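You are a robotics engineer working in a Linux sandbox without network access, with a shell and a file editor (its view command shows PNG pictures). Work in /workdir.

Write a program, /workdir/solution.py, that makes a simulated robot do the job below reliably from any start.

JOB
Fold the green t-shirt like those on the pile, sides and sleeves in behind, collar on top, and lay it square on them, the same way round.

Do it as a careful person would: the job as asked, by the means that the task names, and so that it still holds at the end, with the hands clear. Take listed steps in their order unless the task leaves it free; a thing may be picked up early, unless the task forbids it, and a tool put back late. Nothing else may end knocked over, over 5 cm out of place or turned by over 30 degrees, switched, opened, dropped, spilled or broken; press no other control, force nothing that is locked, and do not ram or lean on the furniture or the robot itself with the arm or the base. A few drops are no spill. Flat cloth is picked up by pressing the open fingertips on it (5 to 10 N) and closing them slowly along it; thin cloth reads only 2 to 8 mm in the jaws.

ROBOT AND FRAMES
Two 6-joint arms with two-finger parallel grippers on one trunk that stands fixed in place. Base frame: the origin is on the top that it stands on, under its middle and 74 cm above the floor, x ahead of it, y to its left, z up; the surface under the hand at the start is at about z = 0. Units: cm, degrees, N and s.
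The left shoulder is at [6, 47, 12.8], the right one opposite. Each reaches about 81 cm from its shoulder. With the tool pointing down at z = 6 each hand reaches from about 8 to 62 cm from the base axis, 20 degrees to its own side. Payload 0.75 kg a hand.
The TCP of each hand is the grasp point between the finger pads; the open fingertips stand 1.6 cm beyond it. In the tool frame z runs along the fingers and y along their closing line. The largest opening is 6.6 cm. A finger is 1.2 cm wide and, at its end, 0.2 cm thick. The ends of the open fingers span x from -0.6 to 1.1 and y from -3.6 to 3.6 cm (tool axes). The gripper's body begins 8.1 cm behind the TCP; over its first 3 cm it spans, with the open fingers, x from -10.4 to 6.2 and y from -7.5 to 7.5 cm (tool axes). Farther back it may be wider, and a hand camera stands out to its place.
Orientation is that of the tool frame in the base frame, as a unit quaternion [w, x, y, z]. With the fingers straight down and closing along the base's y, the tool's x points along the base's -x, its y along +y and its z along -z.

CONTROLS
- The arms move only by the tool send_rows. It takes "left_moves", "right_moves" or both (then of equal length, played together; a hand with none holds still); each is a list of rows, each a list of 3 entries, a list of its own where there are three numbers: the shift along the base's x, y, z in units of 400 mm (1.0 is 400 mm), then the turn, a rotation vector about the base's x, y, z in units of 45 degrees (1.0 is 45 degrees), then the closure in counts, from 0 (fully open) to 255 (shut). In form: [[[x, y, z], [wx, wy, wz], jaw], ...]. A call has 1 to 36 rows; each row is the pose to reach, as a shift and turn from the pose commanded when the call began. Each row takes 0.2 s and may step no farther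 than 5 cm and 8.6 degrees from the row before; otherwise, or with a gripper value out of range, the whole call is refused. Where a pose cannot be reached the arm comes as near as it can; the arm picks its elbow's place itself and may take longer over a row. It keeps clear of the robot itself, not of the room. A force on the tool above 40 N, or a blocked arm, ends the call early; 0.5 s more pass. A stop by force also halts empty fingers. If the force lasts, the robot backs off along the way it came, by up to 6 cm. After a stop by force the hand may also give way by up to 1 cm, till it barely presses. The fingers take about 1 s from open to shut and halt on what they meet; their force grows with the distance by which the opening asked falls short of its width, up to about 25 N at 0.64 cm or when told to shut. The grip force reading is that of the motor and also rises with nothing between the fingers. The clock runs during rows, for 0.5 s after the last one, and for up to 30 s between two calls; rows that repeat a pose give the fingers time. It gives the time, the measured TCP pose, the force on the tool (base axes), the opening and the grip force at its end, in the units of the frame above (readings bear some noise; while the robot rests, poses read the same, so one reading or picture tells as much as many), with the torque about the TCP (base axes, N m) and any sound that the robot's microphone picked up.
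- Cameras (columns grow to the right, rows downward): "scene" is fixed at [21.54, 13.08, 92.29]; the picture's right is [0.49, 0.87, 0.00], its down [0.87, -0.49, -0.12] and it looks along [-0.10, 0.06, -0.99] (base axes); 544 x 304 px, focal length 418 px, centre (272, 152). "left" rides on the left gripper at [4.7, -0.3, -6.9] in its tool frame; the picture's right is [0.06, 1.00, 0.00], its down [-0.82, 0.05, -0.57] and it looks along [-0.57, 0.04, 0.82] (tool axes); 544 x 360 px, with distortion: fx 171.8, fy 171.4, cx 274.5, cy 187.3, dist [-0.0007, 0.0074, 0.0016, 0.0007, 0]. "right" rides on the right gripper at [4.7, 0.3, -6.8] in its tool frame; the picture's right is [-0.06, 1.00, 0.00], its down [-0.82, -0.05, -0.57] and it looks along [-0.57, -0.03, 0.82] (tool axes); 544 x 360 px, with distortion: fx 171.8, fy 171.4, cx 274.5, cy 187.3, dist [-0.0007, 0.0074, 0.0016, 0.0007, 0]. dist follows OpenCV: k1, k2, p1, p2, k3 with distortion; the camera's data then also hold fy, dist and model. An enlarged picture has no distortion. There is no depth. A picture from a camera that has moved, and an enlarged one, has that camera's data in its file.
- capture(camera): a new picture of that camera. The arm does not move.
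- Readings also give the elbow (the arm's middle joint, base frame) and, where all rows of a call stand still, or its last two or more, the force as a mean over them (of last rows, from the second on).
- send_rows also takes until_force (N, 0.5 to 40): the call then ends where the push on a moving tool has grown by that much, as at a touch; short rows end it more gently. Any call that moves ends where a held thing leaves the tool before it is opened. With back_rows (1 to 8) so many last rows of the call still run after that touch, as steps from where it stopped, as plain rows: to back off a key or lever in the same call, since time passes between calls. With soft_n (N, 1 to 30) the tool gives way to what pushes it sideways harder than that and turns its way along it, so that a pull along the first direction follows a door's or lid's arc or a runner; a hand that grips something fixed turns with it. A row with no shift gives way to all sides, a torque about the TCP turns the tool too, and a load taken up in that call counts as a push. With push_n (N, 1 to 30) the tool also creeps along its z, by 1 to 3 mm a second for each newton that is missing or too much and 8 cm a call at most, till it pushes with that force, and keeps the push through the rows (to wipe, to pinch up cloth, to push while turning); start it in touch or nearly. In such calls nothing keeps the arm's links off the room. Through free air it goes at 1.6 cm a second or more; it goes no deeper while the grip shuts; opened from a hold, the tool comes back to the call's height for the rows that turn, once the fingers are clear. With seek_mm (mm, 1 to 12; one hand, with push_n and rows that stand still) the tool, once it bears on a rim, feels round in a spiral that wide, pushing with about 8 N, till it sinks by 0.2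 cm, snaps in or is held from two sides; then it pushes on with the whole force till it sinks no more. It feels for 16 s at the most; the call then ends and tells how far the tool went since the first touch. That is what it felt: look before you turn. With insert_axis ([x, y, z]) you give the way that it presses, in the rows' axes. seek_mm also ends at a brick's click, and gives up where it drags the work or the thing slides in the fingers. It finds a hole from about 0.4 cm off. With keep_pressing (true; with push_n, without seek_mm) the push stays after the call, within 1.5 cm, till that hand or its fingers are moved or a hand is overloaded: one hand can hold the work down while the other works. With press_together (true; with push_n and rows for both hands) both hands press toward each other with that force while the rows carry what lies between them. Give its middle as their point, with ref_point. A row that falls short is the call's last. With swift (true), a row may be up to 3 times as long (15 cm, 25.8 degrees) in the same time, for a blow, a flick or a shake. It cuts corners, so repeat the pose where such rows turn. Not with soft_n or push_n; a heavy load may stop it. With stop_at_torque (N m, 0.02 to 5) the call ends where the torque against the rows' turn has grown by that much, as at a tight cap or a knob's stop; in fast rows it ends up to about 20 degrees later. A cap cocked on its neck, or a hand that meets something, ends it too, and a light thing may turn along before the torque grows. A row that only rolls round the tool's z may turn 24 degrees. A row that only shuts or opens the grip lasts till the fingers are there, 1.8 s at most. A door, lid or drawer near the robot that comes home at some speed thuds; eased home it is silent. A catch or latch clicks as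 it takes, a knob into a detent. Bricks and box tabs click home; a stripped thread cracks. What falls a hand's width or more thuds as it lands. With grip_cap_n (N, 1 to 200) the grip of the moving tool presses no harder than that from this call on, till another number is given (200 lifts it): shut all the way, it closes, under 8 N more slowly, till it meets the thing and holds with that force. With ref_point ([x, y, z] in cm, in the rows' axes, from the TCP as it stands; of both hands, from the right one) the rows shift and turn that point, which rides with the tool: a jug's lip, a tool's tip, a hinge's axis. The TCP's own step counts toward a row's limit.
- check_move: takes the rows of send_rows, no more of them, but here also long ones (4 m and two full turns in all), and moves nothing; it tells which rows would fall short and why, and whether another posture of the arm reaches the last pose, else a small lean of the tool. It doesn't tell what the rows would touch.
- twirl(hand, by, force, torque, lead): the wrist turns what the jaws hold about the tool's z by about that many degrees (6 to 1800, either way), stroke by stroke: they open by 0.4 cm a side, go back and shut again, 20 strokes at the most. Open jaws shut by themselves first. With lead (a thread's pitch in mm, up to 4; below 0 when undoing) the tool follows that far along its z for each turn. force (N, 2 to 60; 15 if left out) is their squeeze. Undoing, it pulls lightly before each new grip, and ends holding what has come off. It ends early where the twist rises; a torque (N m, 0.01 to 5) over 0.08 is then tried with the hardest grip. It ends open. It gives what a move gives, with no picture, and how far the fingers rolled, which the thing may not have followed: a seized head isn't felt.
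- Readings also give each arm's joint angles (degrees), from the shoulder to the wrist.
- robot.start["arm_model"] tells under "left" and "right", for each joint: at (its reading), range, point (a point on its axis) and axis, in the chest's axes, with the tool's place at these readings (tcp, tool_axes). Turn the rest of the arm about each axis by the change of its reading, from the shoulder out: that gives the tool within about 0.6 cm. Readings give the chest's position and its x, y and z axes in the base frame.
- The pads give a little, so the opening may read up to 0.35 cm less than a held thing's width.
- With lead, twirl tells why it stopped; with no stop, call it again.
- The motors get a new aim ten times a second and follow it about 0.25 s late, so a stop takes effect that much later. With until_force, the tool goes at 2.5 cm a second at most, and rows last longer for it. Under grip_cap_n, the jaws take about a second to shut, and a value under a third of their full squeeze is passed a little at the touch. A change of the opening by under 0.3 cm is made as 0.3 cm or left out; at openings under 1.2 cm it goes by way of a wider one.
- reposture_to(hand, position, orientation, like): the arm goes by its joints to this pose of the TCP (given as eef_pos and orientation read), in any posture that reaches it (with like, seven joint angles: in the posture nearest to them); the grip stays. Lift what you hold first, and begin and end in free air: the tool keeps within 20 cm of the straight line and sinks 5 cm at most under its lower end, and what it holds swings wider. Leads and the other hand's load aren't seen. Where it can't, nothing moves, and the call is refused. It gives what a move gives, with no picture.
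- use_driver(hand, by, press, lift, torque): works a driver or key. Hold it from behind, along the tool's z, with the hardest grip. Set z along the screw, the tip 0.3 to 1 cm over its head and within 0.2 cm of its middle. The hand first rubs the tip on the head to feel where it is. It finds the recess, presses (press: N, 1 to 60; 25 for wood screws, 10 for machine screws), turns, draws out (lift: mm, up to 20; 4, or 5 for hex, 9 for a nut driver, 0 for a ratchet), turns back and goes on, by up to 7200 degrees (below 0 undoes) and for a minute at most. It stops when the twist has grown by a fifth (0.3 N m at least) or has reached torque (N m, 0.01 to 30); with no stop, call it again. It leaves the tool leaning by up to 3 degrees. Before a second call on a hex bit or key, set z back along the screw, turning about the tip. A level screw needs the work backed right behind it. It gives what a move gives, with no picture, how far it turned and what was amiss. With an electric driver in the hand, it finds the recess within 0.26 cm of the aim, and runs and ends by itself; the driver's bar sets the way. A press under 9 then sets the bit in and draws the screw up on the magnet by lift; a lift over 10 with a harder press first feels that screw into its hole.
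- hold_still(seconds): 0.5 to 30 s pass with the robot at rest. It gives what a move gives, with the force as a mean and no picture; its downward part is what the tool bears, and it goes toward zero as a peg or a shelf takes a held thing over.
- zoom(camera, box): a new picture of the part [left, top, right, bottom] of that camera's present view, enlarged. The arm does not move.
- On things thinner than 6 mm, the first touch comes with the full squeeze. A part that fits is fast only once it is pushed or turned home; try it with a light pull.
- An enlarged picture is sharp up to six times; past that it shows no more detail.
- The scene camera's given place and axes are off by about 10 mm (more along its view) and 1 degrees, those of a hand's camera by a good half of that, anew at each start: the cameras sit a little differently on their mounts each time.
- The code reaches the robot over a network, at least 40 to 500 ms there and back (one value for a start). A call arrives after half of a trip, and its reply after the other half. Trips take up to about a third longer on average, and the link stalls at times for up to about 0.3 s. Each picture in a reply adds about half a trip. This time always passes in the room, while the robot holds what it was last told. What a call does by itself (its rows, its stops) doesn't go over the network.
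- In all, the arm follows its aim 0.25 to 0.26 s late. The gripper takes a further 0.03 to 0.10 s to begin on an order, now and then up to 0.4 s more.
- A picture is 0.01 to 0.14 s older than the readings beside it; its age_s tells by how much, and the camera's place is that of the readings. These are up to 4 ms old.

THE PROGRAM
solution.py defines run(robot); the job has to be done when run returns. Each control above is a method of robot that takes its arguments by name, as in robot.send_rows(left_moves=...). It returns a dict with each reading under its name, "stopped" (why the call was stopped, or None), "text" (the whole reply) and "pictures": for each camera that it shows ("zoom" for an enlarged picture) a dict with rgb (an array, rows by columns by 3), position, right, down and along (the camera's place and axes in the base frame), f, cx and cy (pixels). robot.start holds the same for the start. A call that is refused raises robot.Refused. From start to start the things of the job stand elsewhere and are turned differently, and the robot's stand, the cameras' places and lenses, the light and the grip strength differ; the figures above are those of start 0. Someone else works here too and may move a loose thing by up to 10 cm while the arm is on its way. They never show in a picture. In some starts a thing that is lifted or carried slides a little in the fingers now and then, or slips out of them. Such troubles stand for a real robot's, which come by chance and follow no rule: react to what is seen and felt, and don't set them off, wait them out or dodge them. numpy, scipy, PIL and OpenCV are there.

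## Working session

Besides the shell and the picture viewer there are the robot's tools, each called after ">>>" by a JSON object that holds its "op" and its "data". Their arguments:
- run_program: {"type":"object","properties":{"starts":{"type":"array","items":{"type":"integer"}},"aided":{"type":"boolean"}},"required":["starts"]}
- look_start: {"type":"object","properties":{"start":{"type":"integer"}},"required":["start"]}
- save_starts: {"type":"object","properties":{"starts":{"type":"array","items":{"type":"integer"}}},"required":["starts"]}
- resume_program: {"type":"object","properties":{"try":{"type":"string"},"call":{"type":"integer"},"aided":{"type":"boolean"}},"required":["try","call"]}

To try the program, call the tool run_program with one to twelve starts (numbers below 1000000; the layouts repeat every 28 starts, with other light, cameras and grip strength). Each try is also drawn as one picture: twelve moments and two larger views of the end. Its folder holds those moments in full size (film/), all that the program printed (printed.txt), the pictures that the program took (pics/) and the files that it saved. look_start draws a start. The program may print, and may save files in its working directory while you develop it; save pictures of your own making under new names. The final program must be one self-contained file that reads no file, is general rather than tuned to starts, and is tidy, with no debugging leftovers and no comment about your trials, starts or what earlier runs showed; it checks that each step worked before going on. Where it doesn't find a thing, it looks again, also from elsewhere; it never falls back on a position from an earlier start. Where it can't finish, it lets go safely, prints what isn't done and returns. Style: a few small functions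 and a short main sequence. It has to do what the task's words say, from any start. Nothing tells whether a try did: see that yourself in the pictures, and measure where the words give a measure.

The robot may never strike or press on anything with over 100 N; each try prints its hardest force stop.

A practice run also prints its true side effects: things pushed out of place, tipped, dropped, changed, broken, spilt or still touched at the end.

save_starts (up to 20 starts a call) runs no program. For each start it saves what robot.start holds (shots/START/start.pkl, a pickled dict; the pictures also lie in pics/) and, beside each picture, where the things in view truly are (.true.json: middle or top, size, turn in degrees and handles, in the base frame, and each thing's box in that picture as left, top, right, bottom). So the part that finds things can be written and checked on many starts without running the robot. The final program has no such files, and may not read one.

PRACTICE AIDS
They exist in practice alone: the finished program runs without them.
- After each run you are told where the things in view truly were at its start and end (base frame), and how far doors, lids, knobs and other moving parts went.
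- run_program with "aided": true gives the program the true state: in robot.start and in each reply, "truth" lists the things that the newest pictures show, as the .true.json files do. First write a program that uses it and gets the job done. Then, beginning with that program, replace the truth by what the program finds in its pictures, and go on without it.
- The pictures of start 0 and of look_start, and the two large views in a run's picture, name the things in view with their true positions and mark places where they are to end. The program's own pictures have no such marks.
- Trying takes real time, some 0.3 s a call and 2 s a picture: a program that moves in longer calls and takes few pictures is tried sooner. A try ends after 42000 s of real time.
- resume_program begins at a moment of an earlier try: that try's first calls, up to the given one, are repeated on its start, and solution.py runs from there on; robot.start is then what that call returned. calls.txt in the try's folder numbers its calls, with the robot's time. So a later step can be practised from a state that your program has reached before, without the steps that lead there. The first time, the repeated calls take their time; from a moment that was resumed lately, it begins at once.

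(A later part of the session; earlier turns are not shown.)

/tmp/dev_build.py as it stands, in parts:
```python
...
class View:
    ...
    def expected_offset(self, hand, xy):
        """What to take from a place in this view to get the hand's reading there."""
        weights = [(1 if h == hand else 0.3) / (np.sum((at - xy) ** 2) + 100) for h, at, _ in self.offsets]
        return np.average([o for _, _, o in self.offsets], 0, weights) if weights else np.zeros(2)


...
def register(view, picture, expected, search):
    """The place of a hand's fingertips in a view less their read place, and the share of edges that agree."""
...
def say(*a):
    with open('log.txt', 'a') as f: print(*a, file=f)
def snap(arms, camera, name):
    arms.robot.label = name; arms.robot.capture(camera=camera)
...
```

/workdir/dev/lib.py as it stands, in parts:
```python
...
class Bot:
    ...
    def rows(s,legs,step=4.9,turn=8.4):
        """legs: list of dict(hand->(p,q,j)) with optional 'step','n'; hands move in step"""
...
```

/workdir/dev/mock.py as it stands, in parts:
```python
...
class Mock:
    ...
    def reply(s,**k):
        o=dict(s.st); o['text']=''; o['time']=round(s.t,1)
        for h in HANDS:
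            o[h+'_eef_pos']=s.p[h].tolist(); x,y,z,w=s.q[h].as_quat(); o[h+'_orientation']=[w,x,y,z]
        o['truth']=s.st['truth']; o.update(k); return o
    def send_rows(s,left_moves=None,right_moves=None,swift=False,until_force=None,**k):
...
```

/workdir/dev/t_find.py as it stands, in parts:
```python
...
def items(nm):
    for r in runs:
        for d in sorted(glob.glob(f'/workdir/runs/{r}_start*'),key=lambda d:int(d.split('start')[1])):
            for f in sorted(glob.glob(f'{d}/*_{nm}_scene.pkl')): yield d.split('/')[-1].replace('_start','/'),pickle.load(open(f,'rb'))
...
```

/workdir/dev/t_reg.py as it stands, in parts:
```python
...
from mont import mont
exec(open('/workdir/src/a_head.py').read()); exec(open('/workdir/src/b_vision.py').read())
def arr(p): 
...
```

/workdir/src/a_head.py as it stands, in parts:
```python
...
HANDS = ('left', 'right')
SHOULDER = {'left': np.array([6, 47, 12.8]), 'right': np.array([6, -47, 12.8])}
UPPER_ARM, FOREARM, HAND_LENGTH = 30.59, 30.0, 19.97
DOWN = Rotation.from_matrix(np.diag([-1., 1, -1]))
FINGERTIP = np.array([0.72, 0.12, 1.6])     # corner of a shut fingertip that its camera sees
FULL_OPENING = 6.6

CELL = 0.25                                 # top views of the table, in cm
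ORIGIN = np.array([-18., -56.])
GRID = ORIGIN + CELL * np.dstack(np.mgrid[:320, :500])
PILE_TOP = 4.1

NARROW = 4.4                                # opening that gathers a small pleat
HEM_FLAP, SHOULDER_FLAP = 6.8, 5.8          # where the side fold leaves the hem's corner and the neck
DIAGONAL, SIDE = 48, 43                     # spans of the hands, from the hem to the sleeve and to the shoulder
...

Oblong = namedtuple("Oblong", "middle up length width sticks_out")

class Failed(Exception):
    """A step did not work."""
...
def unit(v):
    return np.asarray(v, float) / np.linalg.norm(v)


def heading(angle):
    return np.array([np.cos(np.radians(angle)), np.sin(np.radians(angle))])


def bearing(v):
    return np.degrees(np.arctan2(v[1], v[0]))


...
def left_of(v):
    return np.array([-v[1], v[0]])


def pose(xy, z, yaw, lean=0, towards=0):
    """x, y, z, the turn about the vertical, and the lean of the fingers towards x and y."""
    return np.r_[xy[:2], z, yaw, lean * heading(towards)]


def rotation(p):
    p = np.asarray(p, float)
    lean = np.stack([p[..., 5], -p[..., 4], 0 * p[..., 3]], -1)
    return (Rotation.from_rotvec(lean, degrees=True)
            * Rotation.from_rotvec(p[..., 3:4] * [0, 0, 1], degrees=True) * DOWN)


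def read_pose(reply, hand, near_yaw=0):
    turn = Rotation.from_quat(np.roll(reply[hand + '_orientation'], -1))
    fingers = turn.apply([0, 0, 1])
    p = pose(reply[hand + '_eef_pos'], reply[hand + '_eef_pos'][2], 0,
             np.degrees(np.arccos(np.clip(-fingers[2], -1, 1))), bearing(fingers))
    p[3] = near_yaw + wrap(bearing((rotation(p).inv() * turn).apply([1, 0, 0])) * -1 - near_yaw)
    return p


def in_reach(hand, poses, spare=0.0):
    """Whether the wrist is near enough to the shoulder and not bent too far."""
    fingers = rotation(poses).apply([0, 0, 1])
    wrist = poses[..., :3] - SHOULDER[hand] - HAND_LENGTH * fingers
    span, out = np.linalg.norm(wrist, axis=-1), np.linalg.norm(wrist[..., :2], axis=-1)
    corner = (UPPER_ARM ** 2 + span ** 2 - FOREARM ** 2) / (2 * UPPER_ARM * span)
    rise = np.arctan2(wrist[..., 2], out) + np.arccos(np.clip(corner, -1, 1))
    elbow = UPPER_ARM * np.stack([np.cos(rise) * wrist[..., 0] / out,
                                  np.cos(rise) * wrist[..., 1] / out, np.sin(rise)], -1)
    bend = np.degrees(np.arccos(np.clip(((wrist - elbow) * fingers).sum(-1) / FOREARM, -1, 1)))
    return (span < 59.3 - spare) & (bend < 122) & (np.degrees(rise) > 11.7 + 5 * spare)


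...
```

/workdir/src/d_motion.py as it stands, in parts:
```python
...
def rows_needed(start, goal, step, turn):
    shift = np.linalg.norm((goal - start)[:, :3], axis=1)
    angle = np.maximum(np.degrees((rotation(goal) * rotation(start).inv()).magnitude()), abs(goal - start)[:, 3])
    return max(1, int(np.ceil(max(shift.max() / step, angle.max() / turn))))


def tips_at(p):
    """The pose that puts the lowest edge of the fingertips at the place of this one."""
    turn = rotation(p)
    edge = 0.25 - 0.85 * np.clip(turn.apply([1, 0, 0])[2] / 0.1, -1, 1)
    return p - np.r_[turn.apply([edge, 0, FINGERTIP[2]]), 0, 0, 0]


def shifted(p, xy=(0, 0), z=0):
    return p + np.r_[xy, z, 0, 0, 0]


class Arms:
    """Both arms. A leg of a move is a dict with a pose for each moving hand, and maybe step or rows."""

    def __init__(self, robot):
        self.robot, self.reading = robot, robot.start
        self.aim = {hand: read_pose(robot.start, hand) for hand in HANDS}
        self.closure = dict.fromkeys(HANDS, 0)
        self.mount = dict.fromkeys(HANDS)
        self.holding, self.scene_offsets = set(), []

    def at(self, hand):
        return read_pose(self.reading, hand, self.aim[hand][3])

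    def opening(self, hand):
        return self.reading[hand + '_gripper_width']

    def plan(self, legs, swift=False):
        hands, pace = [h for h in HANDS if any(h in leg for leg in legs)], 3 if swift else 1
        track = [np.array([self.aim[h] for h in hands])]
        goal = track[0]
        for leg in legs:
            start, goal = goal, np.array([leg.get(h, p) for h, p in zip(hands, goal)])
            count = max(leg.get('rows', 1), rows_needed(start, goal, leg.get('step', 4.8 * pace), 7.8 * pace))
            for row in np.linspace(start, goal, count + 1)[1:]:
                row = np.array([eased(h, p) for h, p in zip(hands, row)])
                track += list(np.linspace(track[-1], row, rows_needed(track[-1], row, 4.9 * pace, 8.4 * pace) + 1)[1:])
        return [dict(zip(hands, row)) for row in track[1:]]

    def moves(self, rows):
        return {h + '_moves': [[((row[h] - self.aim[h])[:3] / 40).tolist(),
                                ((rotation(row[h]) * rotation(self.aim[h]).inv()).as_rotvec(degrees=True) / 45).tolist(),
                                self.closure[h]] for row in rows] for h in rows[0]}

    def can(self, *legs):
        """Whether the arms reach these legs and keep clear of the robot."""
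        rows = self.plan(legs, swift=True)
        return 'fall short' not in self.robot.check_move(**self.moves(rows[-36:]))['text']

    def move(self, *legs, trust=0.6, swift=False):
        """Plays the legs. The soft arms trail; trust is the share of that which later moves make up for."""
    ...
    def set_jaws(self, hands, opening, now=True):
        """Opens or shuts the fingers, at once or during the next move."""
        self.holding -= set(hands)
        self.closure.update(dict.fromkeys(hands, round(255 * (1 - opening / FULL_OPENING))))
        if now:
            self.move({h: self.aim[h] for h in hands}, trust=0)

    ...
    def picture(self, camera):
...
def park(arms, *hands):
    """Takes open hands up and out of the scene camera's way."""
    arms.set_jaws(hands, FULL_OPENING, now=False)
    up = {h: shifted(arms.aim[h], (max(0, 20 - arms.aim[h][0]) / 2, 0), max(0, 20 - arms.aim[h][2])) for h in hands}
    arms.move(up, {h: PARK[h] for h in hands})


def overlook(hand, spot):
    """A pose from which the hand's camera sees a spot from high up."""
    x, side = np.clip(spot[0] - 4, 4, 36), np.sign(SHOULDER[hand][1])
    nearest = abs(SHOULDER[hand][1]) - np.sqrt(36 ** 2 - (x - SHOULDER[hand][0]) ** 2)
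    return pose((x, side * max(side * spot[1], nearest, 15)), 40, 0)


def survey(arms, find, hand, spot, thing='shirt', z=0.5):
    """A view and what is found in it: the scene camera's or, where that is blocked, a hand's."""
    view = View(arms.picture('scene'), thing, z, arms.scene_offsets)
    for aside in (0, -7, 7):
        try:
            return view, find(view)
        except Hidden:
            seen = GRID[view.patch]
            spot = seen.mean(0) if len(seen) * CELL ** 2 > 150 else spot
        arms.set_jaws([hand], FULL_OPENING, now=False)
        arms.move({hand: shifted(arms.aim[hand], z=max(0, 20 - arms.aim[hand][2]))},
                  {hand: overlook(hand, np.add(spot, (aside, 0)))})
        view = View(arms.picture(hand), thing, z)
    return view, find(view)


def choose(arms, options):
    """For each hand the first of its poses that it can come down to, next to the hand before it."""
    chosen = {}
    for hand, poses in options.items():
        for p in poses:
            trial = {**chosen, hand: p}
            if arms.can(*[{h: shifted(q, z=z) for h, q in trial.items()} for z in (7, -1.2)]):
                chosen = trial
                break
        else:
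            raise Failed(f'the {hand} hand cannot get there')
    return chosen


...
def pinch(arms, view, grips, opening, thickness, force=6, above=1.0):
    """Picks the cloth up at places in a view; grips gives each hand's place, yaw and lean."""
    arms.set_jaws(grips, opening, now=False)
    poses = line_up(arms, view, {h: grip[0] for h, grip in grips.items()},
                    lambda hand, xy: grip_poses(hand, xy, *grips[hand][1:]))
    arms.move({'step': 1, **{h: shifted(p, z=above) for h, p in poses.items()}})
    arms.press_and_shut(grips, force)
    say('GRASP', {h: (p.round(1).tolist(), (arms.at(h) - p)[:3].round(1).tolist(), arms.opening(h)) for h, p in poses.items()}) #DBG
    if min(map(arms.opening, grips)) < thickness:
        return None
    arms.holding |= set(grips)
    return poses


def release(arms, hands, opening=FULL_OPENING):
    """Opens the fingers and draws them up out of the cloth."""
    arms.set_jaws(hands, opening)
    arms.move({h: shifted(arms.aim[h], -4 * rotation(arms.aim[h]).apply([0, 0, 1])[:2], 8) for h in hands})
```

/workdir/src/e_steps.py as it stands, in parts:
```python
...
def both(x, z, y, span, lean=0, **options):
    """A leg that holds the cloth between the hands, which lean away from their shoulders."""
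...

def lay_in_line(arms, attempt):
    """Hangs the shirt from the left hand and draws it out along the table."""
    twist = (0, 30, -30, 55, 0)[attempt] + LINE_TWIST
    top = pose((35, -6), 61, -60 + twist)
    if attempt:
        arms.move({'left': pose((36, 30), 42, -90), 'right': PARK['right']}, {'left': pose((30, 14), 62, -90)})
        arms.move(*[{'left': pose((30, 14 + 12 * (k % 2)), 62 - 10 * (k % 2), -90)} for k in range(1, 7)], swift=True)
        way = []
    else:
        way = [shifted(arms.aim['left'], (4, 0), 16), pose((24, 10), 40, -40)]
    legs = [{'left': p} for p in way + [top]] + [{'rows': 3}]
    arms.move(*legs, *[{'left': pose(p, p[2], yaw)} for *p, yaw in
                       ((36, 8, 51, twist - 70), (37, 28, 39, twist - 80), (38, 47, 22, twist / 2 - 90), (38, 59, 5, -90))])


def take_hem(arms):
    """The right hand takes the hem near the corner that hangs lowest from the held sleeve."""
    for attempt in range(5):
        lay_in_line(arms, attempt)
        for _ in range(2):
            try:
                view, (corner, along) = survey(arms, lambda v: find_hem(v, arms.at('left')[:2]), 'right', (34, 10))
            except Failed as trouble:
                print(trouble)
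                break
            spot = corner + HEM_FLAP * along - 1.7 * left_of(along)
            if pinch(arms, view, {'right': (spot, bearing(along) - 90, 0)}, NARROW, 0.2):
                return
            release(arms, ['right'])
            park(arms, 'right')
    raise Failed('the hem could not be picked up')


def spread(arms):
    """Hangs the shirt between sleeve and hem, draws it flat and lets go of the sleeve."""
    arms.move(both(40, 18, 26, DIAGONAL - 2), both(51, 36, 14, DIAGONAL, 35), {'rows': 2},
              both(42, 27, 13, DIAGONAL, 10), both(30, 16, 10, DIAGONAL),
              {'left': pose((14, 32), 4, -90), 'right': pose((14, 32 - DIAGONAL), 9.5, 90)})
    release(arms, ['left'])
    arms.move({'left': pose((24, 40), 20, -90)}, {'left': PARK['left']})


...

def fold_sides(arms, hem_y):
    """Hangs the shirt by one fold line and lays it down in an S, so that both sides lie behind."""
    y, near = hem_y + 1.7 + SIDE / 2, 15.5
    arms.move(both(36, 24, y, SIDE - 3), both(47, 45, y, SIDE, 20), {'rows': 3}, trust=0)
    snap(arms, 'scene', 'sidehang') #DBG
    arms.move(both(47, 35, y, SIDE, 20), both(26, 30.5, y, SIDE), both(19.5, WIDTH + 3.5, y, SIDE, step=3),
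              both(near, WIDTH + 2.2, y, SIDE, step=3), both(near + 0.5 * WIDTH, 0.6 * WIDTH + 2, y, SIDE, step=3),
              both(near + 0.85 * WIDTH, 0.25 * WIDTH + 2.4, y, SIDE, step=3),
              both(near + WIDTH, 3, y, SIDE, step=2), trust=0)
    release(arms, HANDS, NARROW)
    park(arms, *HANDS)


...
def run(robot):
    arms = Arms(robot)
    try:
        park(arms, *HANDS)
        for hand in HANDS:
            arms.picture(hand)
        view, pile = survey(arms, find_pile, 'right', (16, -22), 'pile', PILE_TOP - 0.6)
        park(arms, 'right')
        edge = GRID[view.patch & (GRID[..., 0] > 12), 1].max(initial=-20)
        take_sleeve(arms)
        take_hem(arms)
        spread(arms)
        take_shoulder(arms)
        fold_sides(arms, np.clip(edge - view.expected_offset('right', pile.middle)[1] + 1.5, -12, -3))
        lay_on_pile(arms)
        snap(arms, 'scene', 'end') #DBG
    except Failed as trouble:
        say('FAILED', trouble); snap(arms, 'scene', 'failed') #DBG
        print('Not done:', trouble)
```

View /workdir/view/a.png

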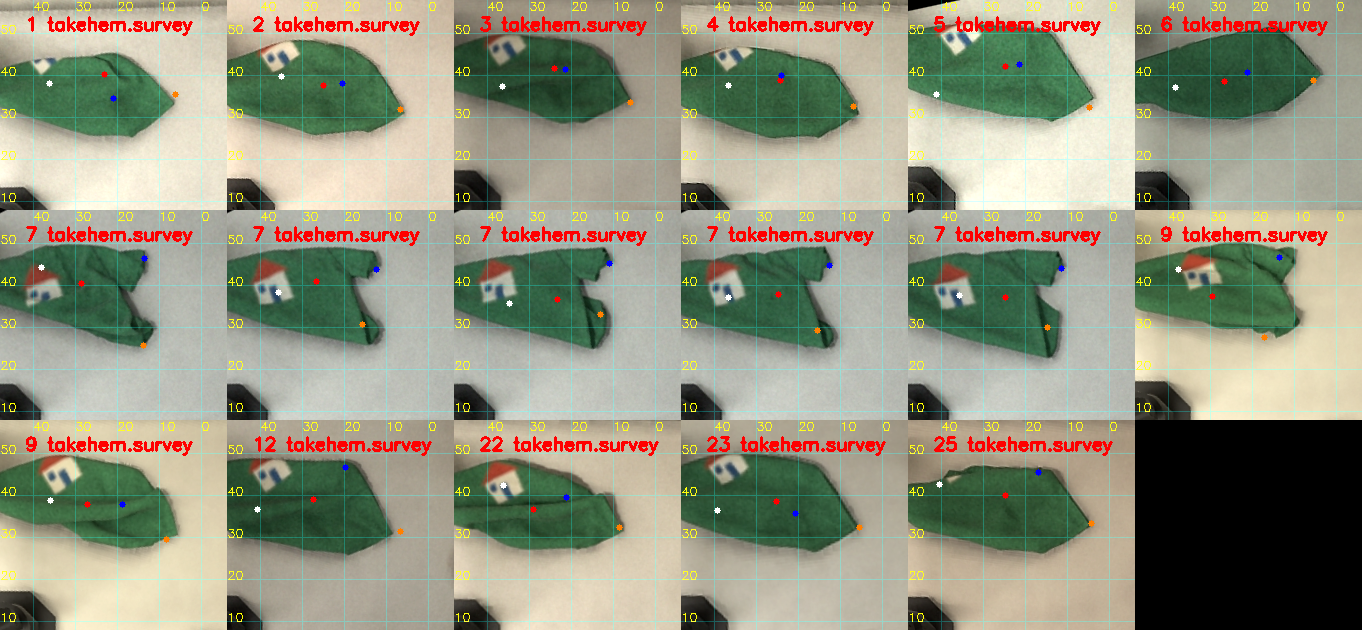

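```bash
cd /workdir; cp -r src src_012; python3 - <<'E'
import re
a=open('src/a_head.py').read()
a=a[:a.index('def in_reach')]
a=a.replace("UPPER_ARM, FOREARM, HAND_LENGTH = 30.59, 30.0, 19.97","UPPER_ARM, FOREARM, HAND_LENGTH, TCP_TO_TIPS = 30.59, 30.0, 21.57, 1.6")
a=a.replace("FINGERTIP = np.array([0.72, 0.12, 1.6])     # corner","FINGERTIP = np.array([0.72, 0.12, 0])       # corner")
a=a.replace("FULL_OPENING = 6.6\n","""FULL_OPENING = 6.6
HAND_BALLS = np.array([[0, -2, -6.5, 2.2], [0, 2, -6.5, 2.2], [0, -5, -11, 2.8], [0, 5, -11, 2.8], [0, 0, -11, 3],
                       [-8, 0, -11.6, 3], [-4, 0, -12, 2.2], [4.7, 0, -8.8, 2], [0, 0, -16, 3.4]])
ARM_RADII = np.array([3.8, 3.2, 3.2, 3.2, 3.2, 3.5, 4.5])     # from the wrist to the elbow
WALL_X, WALL_Y, POST_RADIUS, SHOULDER_RADIUS, MARGIN = 56.5, -63, 1.5, 6, 2.2
""")
a=a[:a.index('HEM_FLAP, SHOULDER_FLAP')]+'''HEM_FLAP, SHOULDER_FLAP = 7.5, 6.2          # where the side fold leaves the hem's corner and the neck
DIAGONAL, SIDE = 47.5, 43                   # spans of the hands, from the hem to the sleeve and to the shoulder
WIDTH = {'left': 22.4, 'right': 21.0}       # cloth between the side folds, at the shoulders and the hem
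STRIP_BEARING, STRIP_X = 12, 10
FOLD_AT = 24                                # cloth above the cross fold
FOLD_BACK = 9.8                             # the fingertips end this far behind the pile's middle
CROSS_OPENING, INSET, FORCE, PEEL, BRUSH, FIRST_LINE, END_LEAN, TAUT = 4.4, 3, 6, 0, 1.5, 0, 30, 3
PARK = {'left': np.array([30, 52, 22, -50, 0, 0.]), 'right': np.array([40, -47, 18, 0, 0, 0.])}

'''+a[a.index('Oblong = '):]
a=a.replace('"""x, y, z, the turn about the vertical, and the lean of the fingers towards x and y."""','"""The fingertips\' x, y, z, the turn about the vertical, and the lean of the fingers towards x and y."""')
a=a.replace("""    p = pose(reply[hand + '_eef_pos'], reply[hand + '_eef_pos'][2], 0,
             np.degrees(np.arccos(np.clip(-fingers[2], -1, 1))), bearing(fingers))""","""    tips = reply[hand + '_eef_pos'] + TCP_TO_TIPS * fingers
    p = pose(tips, tips[2], 0, np.degrees(np.arccos(np.clip(-fingers[2], -1, 1))), bearing(fingers))""")
a+='''def shifted(p, xy=(0, 0), z=0):
    return p + np.r_[xy, z, 0, 0, 0]


def arm_shape(hand, p):
    """Balls (x, y, z, radius) that cover a hand and its forearm, and how far the joints are past their limits."""
    turn = rotation(p).as_matrix()
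    wrist = p[:3] - SHOULDER[hand] - HAND_LENGTH * turn[:, 2]
    span = np.linalg.norm(wrist)
    corner = (UPPER_ARM ** 2 + span ** 2 - FOREARM ** 2) / (2 * UPPER_ARM * span)
    rise = np.arcsin(wrist[2] / span) + np.arccos(min(corner, 1))
    elbow = UPPER_ARM * np.r_[np.cos(rise) * unit(wrist[:2]), np.sin(rise)]
    bend = np.degrees(np.arccos(np.clip(unit(wrist - elbow) @ turn[:, 2], -1, 1)))
    centres = np.vstack([p[:3] + HAND_BALLS[:, :3] @ turn.T, SHOULDER[hand] + np.linspace(wrist, elbow, len(ARM_RADII))])
    return (np.column_stack([centres, np.r_[HAND_BALLS[:, 3], ARM_RADII]]),
            [span - 59, (bend - 121) / 4, (13 - np.degrees(rise)) / 4])


def strain(poses):
    """By how many cm these poses are out of reach or too near the table, walls, robot or each other."""
    faults, arms = [], []
    for hand, p in poses.items():
        balls, limits = arm_shape(hand, p)
        x, y, z, radius = balls.T
        from_shoulder = np.linalg.norm(np.clip(balls[:, :3] - SHOULDER[hand], [-99, -99, 0], 99), axis=1)
        faults += [limits, x + radius - WALL_X, WALL_Y + radius - y, np.clip(1.4 * p[2], p[2], 7.5) + radius - z,
                   POST_RADIUS + MARGIN + radius - np.hypot(x, y), SHOULDER_RADIUS + MARGIN + radius - from_shoulder]
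        arms.append(balls)
    if len(arms) == 2:
        one, other = arms[0][:, None], arms[1]
        faults.append((one[..., 3] + other[:, 3] + MARGIN - np.linalg.norm((one - other)[..., :3], axis=2)).ravel())
    return np.maximum(np.concatenate(faults), 0)


def cleared(wanted, others=(), change=None):
    """The wanted poses, turned and leant just enough to be free of strain, and that change of their angles."""
    def changed(angles):
        return {h: wanted[h] + np.r_[0, 0, 0, a] for h, a in zip(wanted, angles.reshape(-1, 3))}

    give = np.tile([18, 30, 30], len(wanted))
    change = least_squares(lambda angles: np.r_[angles / give, 4 * strain(dict(others, **changed(angles)))],
                           0 * give if change is None else change, method='lm', xtol=1e-3, ftol=1e-3).x
    return changed(change), change

'''
open('src/a_head.py','w').write(a)

d=open('src/d_motion.py').read()
d=d[:d.index('def tips_at')]+'''def tcp(p):
    return p[:3] - rotation(p).apply([0, 0, TCP_TO_TIPS])


'''+d[d.index('class Arms'):]
d=d[:d.index('    def plan')]+'''    def plan(self, legs, swift=False):
        hands, pace = [h for h in HANDS if any(h in leg for leg in legs)], 3 if swift else 1
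        track = [np.array([self.aim[h] for h in hands])]
        goal, change = track[0], None
        for leg in legs:
            start, goal = goal, np.array([leg.get(h, p) for h, p in zip(hands, goal)])
            count = max(leg.get('rows', 1), rows_needed(start, goal, leg.get('step', 4.6 * pace), 7.8 * pace))
            for row in np.linspace(start, goal, count + 1)[1:]:
                row, change = cleared(dict(zip(hands, row)), self.aim, change)
                row = np.array(list(row.values()))
                track += list(np.linspace(track[-1], row, rows_needed(track[-1], row, 4.7 * pace, 8.4 * pace) + 1)[1:])
        return [dict(zip(hands, row)) for row in track[1:]]

    def moves(self, rows):
        return {h + '_moves': [[((tcp(row[h]) - tcp(self.aim[h])) / 40).tolist(),
                                ((rotation(row[h]) * rotation(self.aim[h]).inv()).as_rotvec(degrees=True) / 45).tolist(),
                                self.closure[h]] for row in rows] for h in rows[0]}

'''+d[d.index('    def can'):]
d=d.replace("            self.move({h: self.aim[h] for h in hands}, trust=0)","            self.reading = self.robot.send_rows(**self.moves([{h: self.aim[h] for h in hands}]))")
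d=d.replace("max(0, 20 - arms.aim[h][2])","max(0, 18 - arms.aim[h][2])").replace("max(0, 20 - arms.aim[hand][2])","max(0, 18 - arms.aim[hand][2])").replace("nearest, 15)), 40, 0)","nearest, 15)), 38.5, 0)")
d=d[:d.index('def choose')]+'''def level_grips(xy, yaw, lean):
    """Poses with both fingertips on the table at xy, those nearest to the wanted yaw and lean first."""
    options = [(turn, tilt) for turn in range(-60, 61, 10) for tilt in range(-36, 49, 4)]
    for turn, tilt in sorted(options, key=lambda o: 1.2 * abs(o[0]) + abs(o[1] - lean)):
        p = pose(xy, 0, yaw + turn, tilt, yaw + turn)
        lowest_edge = rotation(p).apply([0.25 + 0.85 * np.clip(tilt / 6, -1, 1), 0, 0])
        yield shifted(p, -lowest_edge[:2], -lowest_edge[2])


def choose_grips(arms, grips):
    """For each hand the best grip that it can come down to, next to the hand before it."""
    chosen = {}
    for hand, grip in grips.items():
        for p in level_grips(*grip):
            heights = [{h: shifted(q, z=z) for h, q in {**chosen, hand: p}.items()} for z in (2, -1)]
            if all(strain(poses).max() < 0.3 for poses in heights) and arms.can(*heights):
                chosen[hand] = p
                break
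        else:
            raise Failed(f'the {hand} hand cannot get there')
    return chosen


def line_up(arms, view, places, choose):
    """Hovers over places in a view and returns the poses that meet them; choose gives poses for places as read."""
    offsets = {h: view.expected_offset(h, xy) for h, xy in places.items()}
    for height, search in ((7, 7 if view.offsets else 11), (3, 3)):
        poses = choose({h: xy - offsets[h] for h, xy in places.items()})
        far = any(np.linalg.norm((arms.aim[h] - p)[:2]) > 12 for h, p in poses.items())
        arms.move(*[{h: shifted(p, z=z) for h, p in poses.items()} for z in [height + 8] * far + [height]])
        for hand in places:
            offset, agreement = register(view, arms.picture(hand), offsets[hand], search)
            poses[hand], offsets[hand] = shifted(poses[hand], offsets[hand] - offset), offset
            say('REG', hand, height, offset.round(1), round(agreement, 2)) #DBG
    view.offsets += [(h, xy, offsets[h]) for h, xy in places.items()]
    return poses


def pinch(arms, view, grips, opening, thickness, force=6, above=1.0):
    """Picks the cloth up at places in a view; grips gives each hand's place, yaw and lean."""
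    arms.set_jaws(grips, opening, now=False)
    poses = line_up(arms, view, {h: grip[0] for h, grip in grips.items()},
                    lambda places: choose_grips(arms, {h: (xy, *grips[h][1:]) for h, xy in places.items()}))
'''+d[d.index("    arms.move({'step': 1"):]
open('src/d_motion.py','w').write(d)

e=open('src/e_steps.py').read()
e=e[:e.index('def lay_in_line')]+'''def lay_in_line(arms, attempt):
    """Hangs the shirt from the left hand and draws it out along the table, each attempt from another side."""
    (x, y), twist = (((35, -7), 0), ((17, 0), 20), ((35, -7), 30), ((15, 6), -20), ((46, 0), 0))[(attempt + FIRST_LINE) % 5]
    if attempt:
        arms.move({'left': pose((36, 30), 42, -90), 'right': PARK['right']}, {'left': pose((30, 14), 62, -90)})
        arms.move(*[{'left': pose((30, 14 + 12 * (k % 2)), 62 - 10 * (k % 2), -90)} for k in range(1, 7)], swift=True)
    else:
        arms.move({'left': shifted(arms.aim['left'], (4, 0), 16)}, {'left': pose((24, 10), 39, -40)})
    arms.move({'left': pose((x, y), 61, twist - 60)}, {'rows': 3},
              *[{'left': pose(p, p[2], yaw)} for *p, yaw in
                ((19 + x / 2, 10 + y / 2, 51, twist - 70), (38, 27, 38.5, twist - 80),
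                 (38, 47, 20.5, twist / 2 - 90), (38, 59, 3.4, -90))])


'''+e[e.index('def take_hem'):]
e=e.replace("""    arms.move(both(40, 18, 26, DIAGONAL - 2), both(51, 36, 14, DIAGONAL, 35), {'rows': 2},
              both(42, 27, 13, DIAGONAL, 10), both(30, 16, 10, DIAGONAL),
              {'left': pose((14, 32), 4, -90), 'right': pose((14, 32 - DIAGONAL), 9.5, 90)})""","""    arms.move(both(40, 16.5, 26, DIAGONAL - 2), both(51.5, 35, 14, DIAGONAL - 1, 35), {'rows': 2},
              both(42, 25.5, 13, DIAGONAL - 0.5, 10), both(30, 14.5, 10, DIAGONAL),
              {'left': pose((14, 32), 2.4, -90), 'right': pose((14, 32 - DIAGONAL), 8, 90)})""")
e=e[:e.index('def fold_sides')]+'''def fold_sides(arms, pile_cells):
    """Hangs the shirt by one fold line and lays it down in an S beside the pile, so that both sides lie behind."""
    up = heading(STRIP_BEARING)
    across = left_of(up)
    clear = (pile_cells @ across).max() + 3
    corner = np.array([STRIP_X, max(-2, (clear - STRIP_X * across[0]) / across[1])])

    def leg(aside, height, share=0, back=0, span=SIDE, lean=0, **options):
        """Both hands so far aside of the fold line and so high, plus a share of the width for each."""
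        for hand, end in zip(HANDS, (1, -1)):
            xy = corner + (SIDE / 2 + end * span / 2 - back) * up + (aside + share * WIDTH[hand]) * across
            options[hand] = pose(xy, height + max(share, 0) * WIDTH[hand], STRIP_BEARING - 90 * (1 + end),
                                 lean * (hand == 'right'), STRIP_BEARING + 90)
        return options

    arms.move(leg(6, 23, span=SIDE - 4), leg(1, 43, span=SIDE - 1), leg(-10, 43, back=3), {'rows': 3}, trust=0)
    snap(arms, 'scene', 'sidehang') #DBG
    arms.move(leg(-9, 35.5, back=3), leg(10, 28.5), leg(-4, 1.9, 1, step=3), leg(0, 0.6, 1, step=3),
              leg(0, 2.5, 0.5, lean=END_LEAN, step=3), leg(0, 2.9, 0.15, lean=END_LEAN, step=3),
              leg(0, 1.4, lean=END_LEAN, step=2), trust=0)
    release(arms, HANDS, NARROW)
    park(arms, *HANDS)


def drop_poses(places, pile):
    """Poses with the fingertips just over the pile, the left hand reaching round the robot's post."""
    turn = bearing(pile.up)
    return cleared({'left': pose(places['left'], PILE_TOP + 1, turn - 105, 40, bearing(places['left'] - (14, 2))),
                    'right': pose(places['right'], PILE_TOP + 1, turn + 75)})[0]


def carry(arms, grips, drops, strip, pile):
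    """Lifts the pinched middle of the strip till both halves hang, and lays them on the pile from its collar edge."""
    hang = FOLD_AT - CROSS_OPENING / 2

    def over_pile(ahead, height, **options):
        return dict(options, **{h: shifted(p, ahead * pile.up, height - 1) for h, p in drops.items()})

    arms.move(*[{'step': 3.5, **{h: shifted(p, share * PEEL * strip.up, z) for h, p in grips.items()}}
                for share, z in ((0.4, 12), (1, hang), (1, hang + PILE_TOP + 2))], {'rows': 2})
    snap(arms, 'scene', 'hang') #DBG
    arms.move(over_pile(hang + 6, hang + 2, step=3.5), over_pile(hang + 6, hang - BRUSH, step=2), {'rows': 2})
    snap(arms, 'scene', 'carry') #DBG
    arms.move(over_pile(hang - BRUSH - TAUT, hang - BRUSH, step=2.5), over_pile(12 - TAUT, 12, step=2.5))
    snap(arms, 'scene', 'half') #DBG
    arms.move(over_pile(1.5, 4, step=2.5), over_pile(0, 1, step=2))
    arms.move(drops)


def lay_on_pile(arms):
    strip_view, strip = survey(arms, find_folded, 'left', (30, 12), z=1)
    say('STRIP', strip) #DBG
    pile_view, pile = survey(arms, find_pile, 'right', (16, -22), 'pile', PILE_TOP - 0.6)
    say('PILE', pile) #DBG
    half = strip.width / 2 - INSET
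    fold = strip.middle + (strip.length / 2 - FOLD_AT) * strip.up
    end = pile.middle - FOLD_BACK * pile.up
    sides = dict(zip(HANDS, (1, -1)))
    arms.set_jaws(HANDS, CROSS_OPENING, now=False)
    arms.move({'left': pose((26, -2), 20, -100), 'right': pose((28, -32), 20, 70)})
    drops = line_up(arms, pile_view, {h: end + s * half * left_of(pile.up) for h, s in sides.items()},
                    lambda places: drop_poses(places, pile))
    say('DROPS', {h: p.round().tolist() for h, p in drops.items()}, strain(drops).max().round(2)) #DBG
    arms.move({h: shifted(p, (8, 0), 12) for h, p in drops.items()})
    grips = pinch(arms, strip_view, {h: (fold + s * half * left_of(strip.up), bearing(strip.up) - 90 * s, 28 + 4 * (INSET > 4))
                                     for h, s in sides.items()}, CROSS_OPENING, 0.1, FORCE, above=1.5)
    if not grips:
        raise Failed('the strip could not be picked up')
    snap(arms, 'scene', 'pinched') #DBG
    carry(arms, grips, drops, strip, pile)
    snap(arms, 'scene', 'placed') #DBG
    release(arms, HANDS, 3)
    arms.move({h: shifted(arms.aim[h], (14, 0), 7) for h in HANDS},
              {'left': pose((30, 14), 26, -60), 'right': pose((36, -38), 24, 40)})
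    park(arms, *HANDS)


'''+e[e.index('def run'):]
e=e.replace("""        edge = GRID[view.patch & (GRID[..., 0] > 12), 1].max(initial=-20)
""","")
e=e.replace("fold_sides(arms, np.clip(edge - view.expected_offset('right', pile.middle)[1] + 1.5, -12, -3))","fold_sides(arms, GRID[view.patch] - view.expected_offset('right', pile.middle))")
open('src/e_steps.py','w').write(e)
E
grep -n "tips_at\|eased\|in_reach" src/*.py; cat dev/mock.py
```

```text
"""Kinematic stand-in for the robot: checks row limits and reach only."""
import sys,pickle,json,os,copy; sys.path.insert(0,'/workdir/dev'); sys.path.insert(0,'/workdir')
from lib import *
class Mock:
    class Refused(Exception): pass
    def __init__(s,i,truths=None):
        s.start=pickle.load(open(f'/workdir/shots/{i}/start.pkl','rb'))
        s.start['truth']=json.load(open(f'/workdir/shots/{i}/pics/000_scene.true.json'))['things']
        s.st=dict(s.start); s.p={h:np.array(s.start[h+'_eef_pos']) for h in HANDS}; s.q={h:quat(s.start[h+'_orientation']) for h in HANDS}; s.t=0; s.truths=truths; s.k=0
    def reply(s,**k):
        o=dict(s.st); o['text']=''; o['time']=round(s.t,1)
        for h in HANDS:
            o[h+'_eef_pos']=s.p[h].tolist(); x,y,z,w=s.q[h].as_quat(); o[h+'_orientation']=[w,x,y,z]
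        o['truth']=s.st['truth']; o.update(k); return o
    def send_rows(s,left_moves=None,right_moves=None,swift=False,until_force=None,**k):
        for h,m in(('left',left_moves),('right',right_moves)):
            if m is None: continue
            assert 1<=len(m)<=36; p0,q0=s.p[h],s.q[h]
            for d,w,j in m:
                p=p0+np.array(d)*40; q=R.from_rotvec(np.array(w)*45,degrees=True)*q0; f=3 if swift else 1
                assert np.linalg.norm(p-s.p[h])<=5*f and np.degrees((q*s.q[h].inv()).magnitude())<=8.6*f and 0<=j<=255
                s.p[h],s.q[h]=p,q; J=joints(h,p,q)
                if J is None or J['pitch']>126 or J['sh']>70 or abs(J['twist'])>175: print('UNREACH',h,np.round(p),J)
        s.t+=0.2*len(left_moves or right_moves)+0.7
        return s.reply()
    def capture(s,camera):
        s.t+=.4
        if camera=='scene' and s.truths and s.k<len(s.truths):
            t=copy.deepcopy(s.st['truth']); t[0].update(s.truths[s.k]); s.st['truth']=t; s.k+=1
        return s.reply(pictures=s.start['pictures'])
    def zoom(s,camera,box): s.t+=.4; return s.reply(pictures={'zoom':s.start['pictures'][camera]})
```

```bash
cd /workdir && ls && ls src src_012 dev tools && wc -l src/*.py && cat build.sh
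```

```text
__pycache__
build.sh
dev
pics
runs
shots
solution.py
src
src_012
start0
tools
view
dev:
__pycache__
dry.py
lib.py
mock.py
mock8.py
mock9.py
solution009.py
t_find.py
t_hem.py
t_reg.py
t_strip.py
vis.py

src:
a_head.py
b_vision.py
c_find.py
d_motion.py
e_steps.py
y_variants.py
z_dbg.py

src_012:
a_head.py
b_vision.py
c_find.py
d_motion.py
e_steps.py
y_variants.py
z_dbg.py

tools:
crop.py
grasps.py
hov.py
hover.py
ikcheck.py
key.sh
mont.py
raw.py
rect.py
sheet.py
show.py
tips.py
tips2.py
tr.py
views.py
  139 src/a_head.py
  167 src/b_vision.py
  104 src/c_find.py
  186 src/d_motion.py
  170 src/e_steps.py
   17 src/y_variants.py
   54 src/z_dbg.py
  837 total
#!/bin/bash
# ./build.sh dev | final
cd /workdir
if [ "$1" = final ]; then cat src/[a-e]_*.py | grep -v '#DBG' > ${2:-solution.py}; else cat src/[a-z]_*.py > ${2:-solution.py}; fi
python3 -m py_compile ${2:-solution.py} && wc -l ${2:-solution.py}
```

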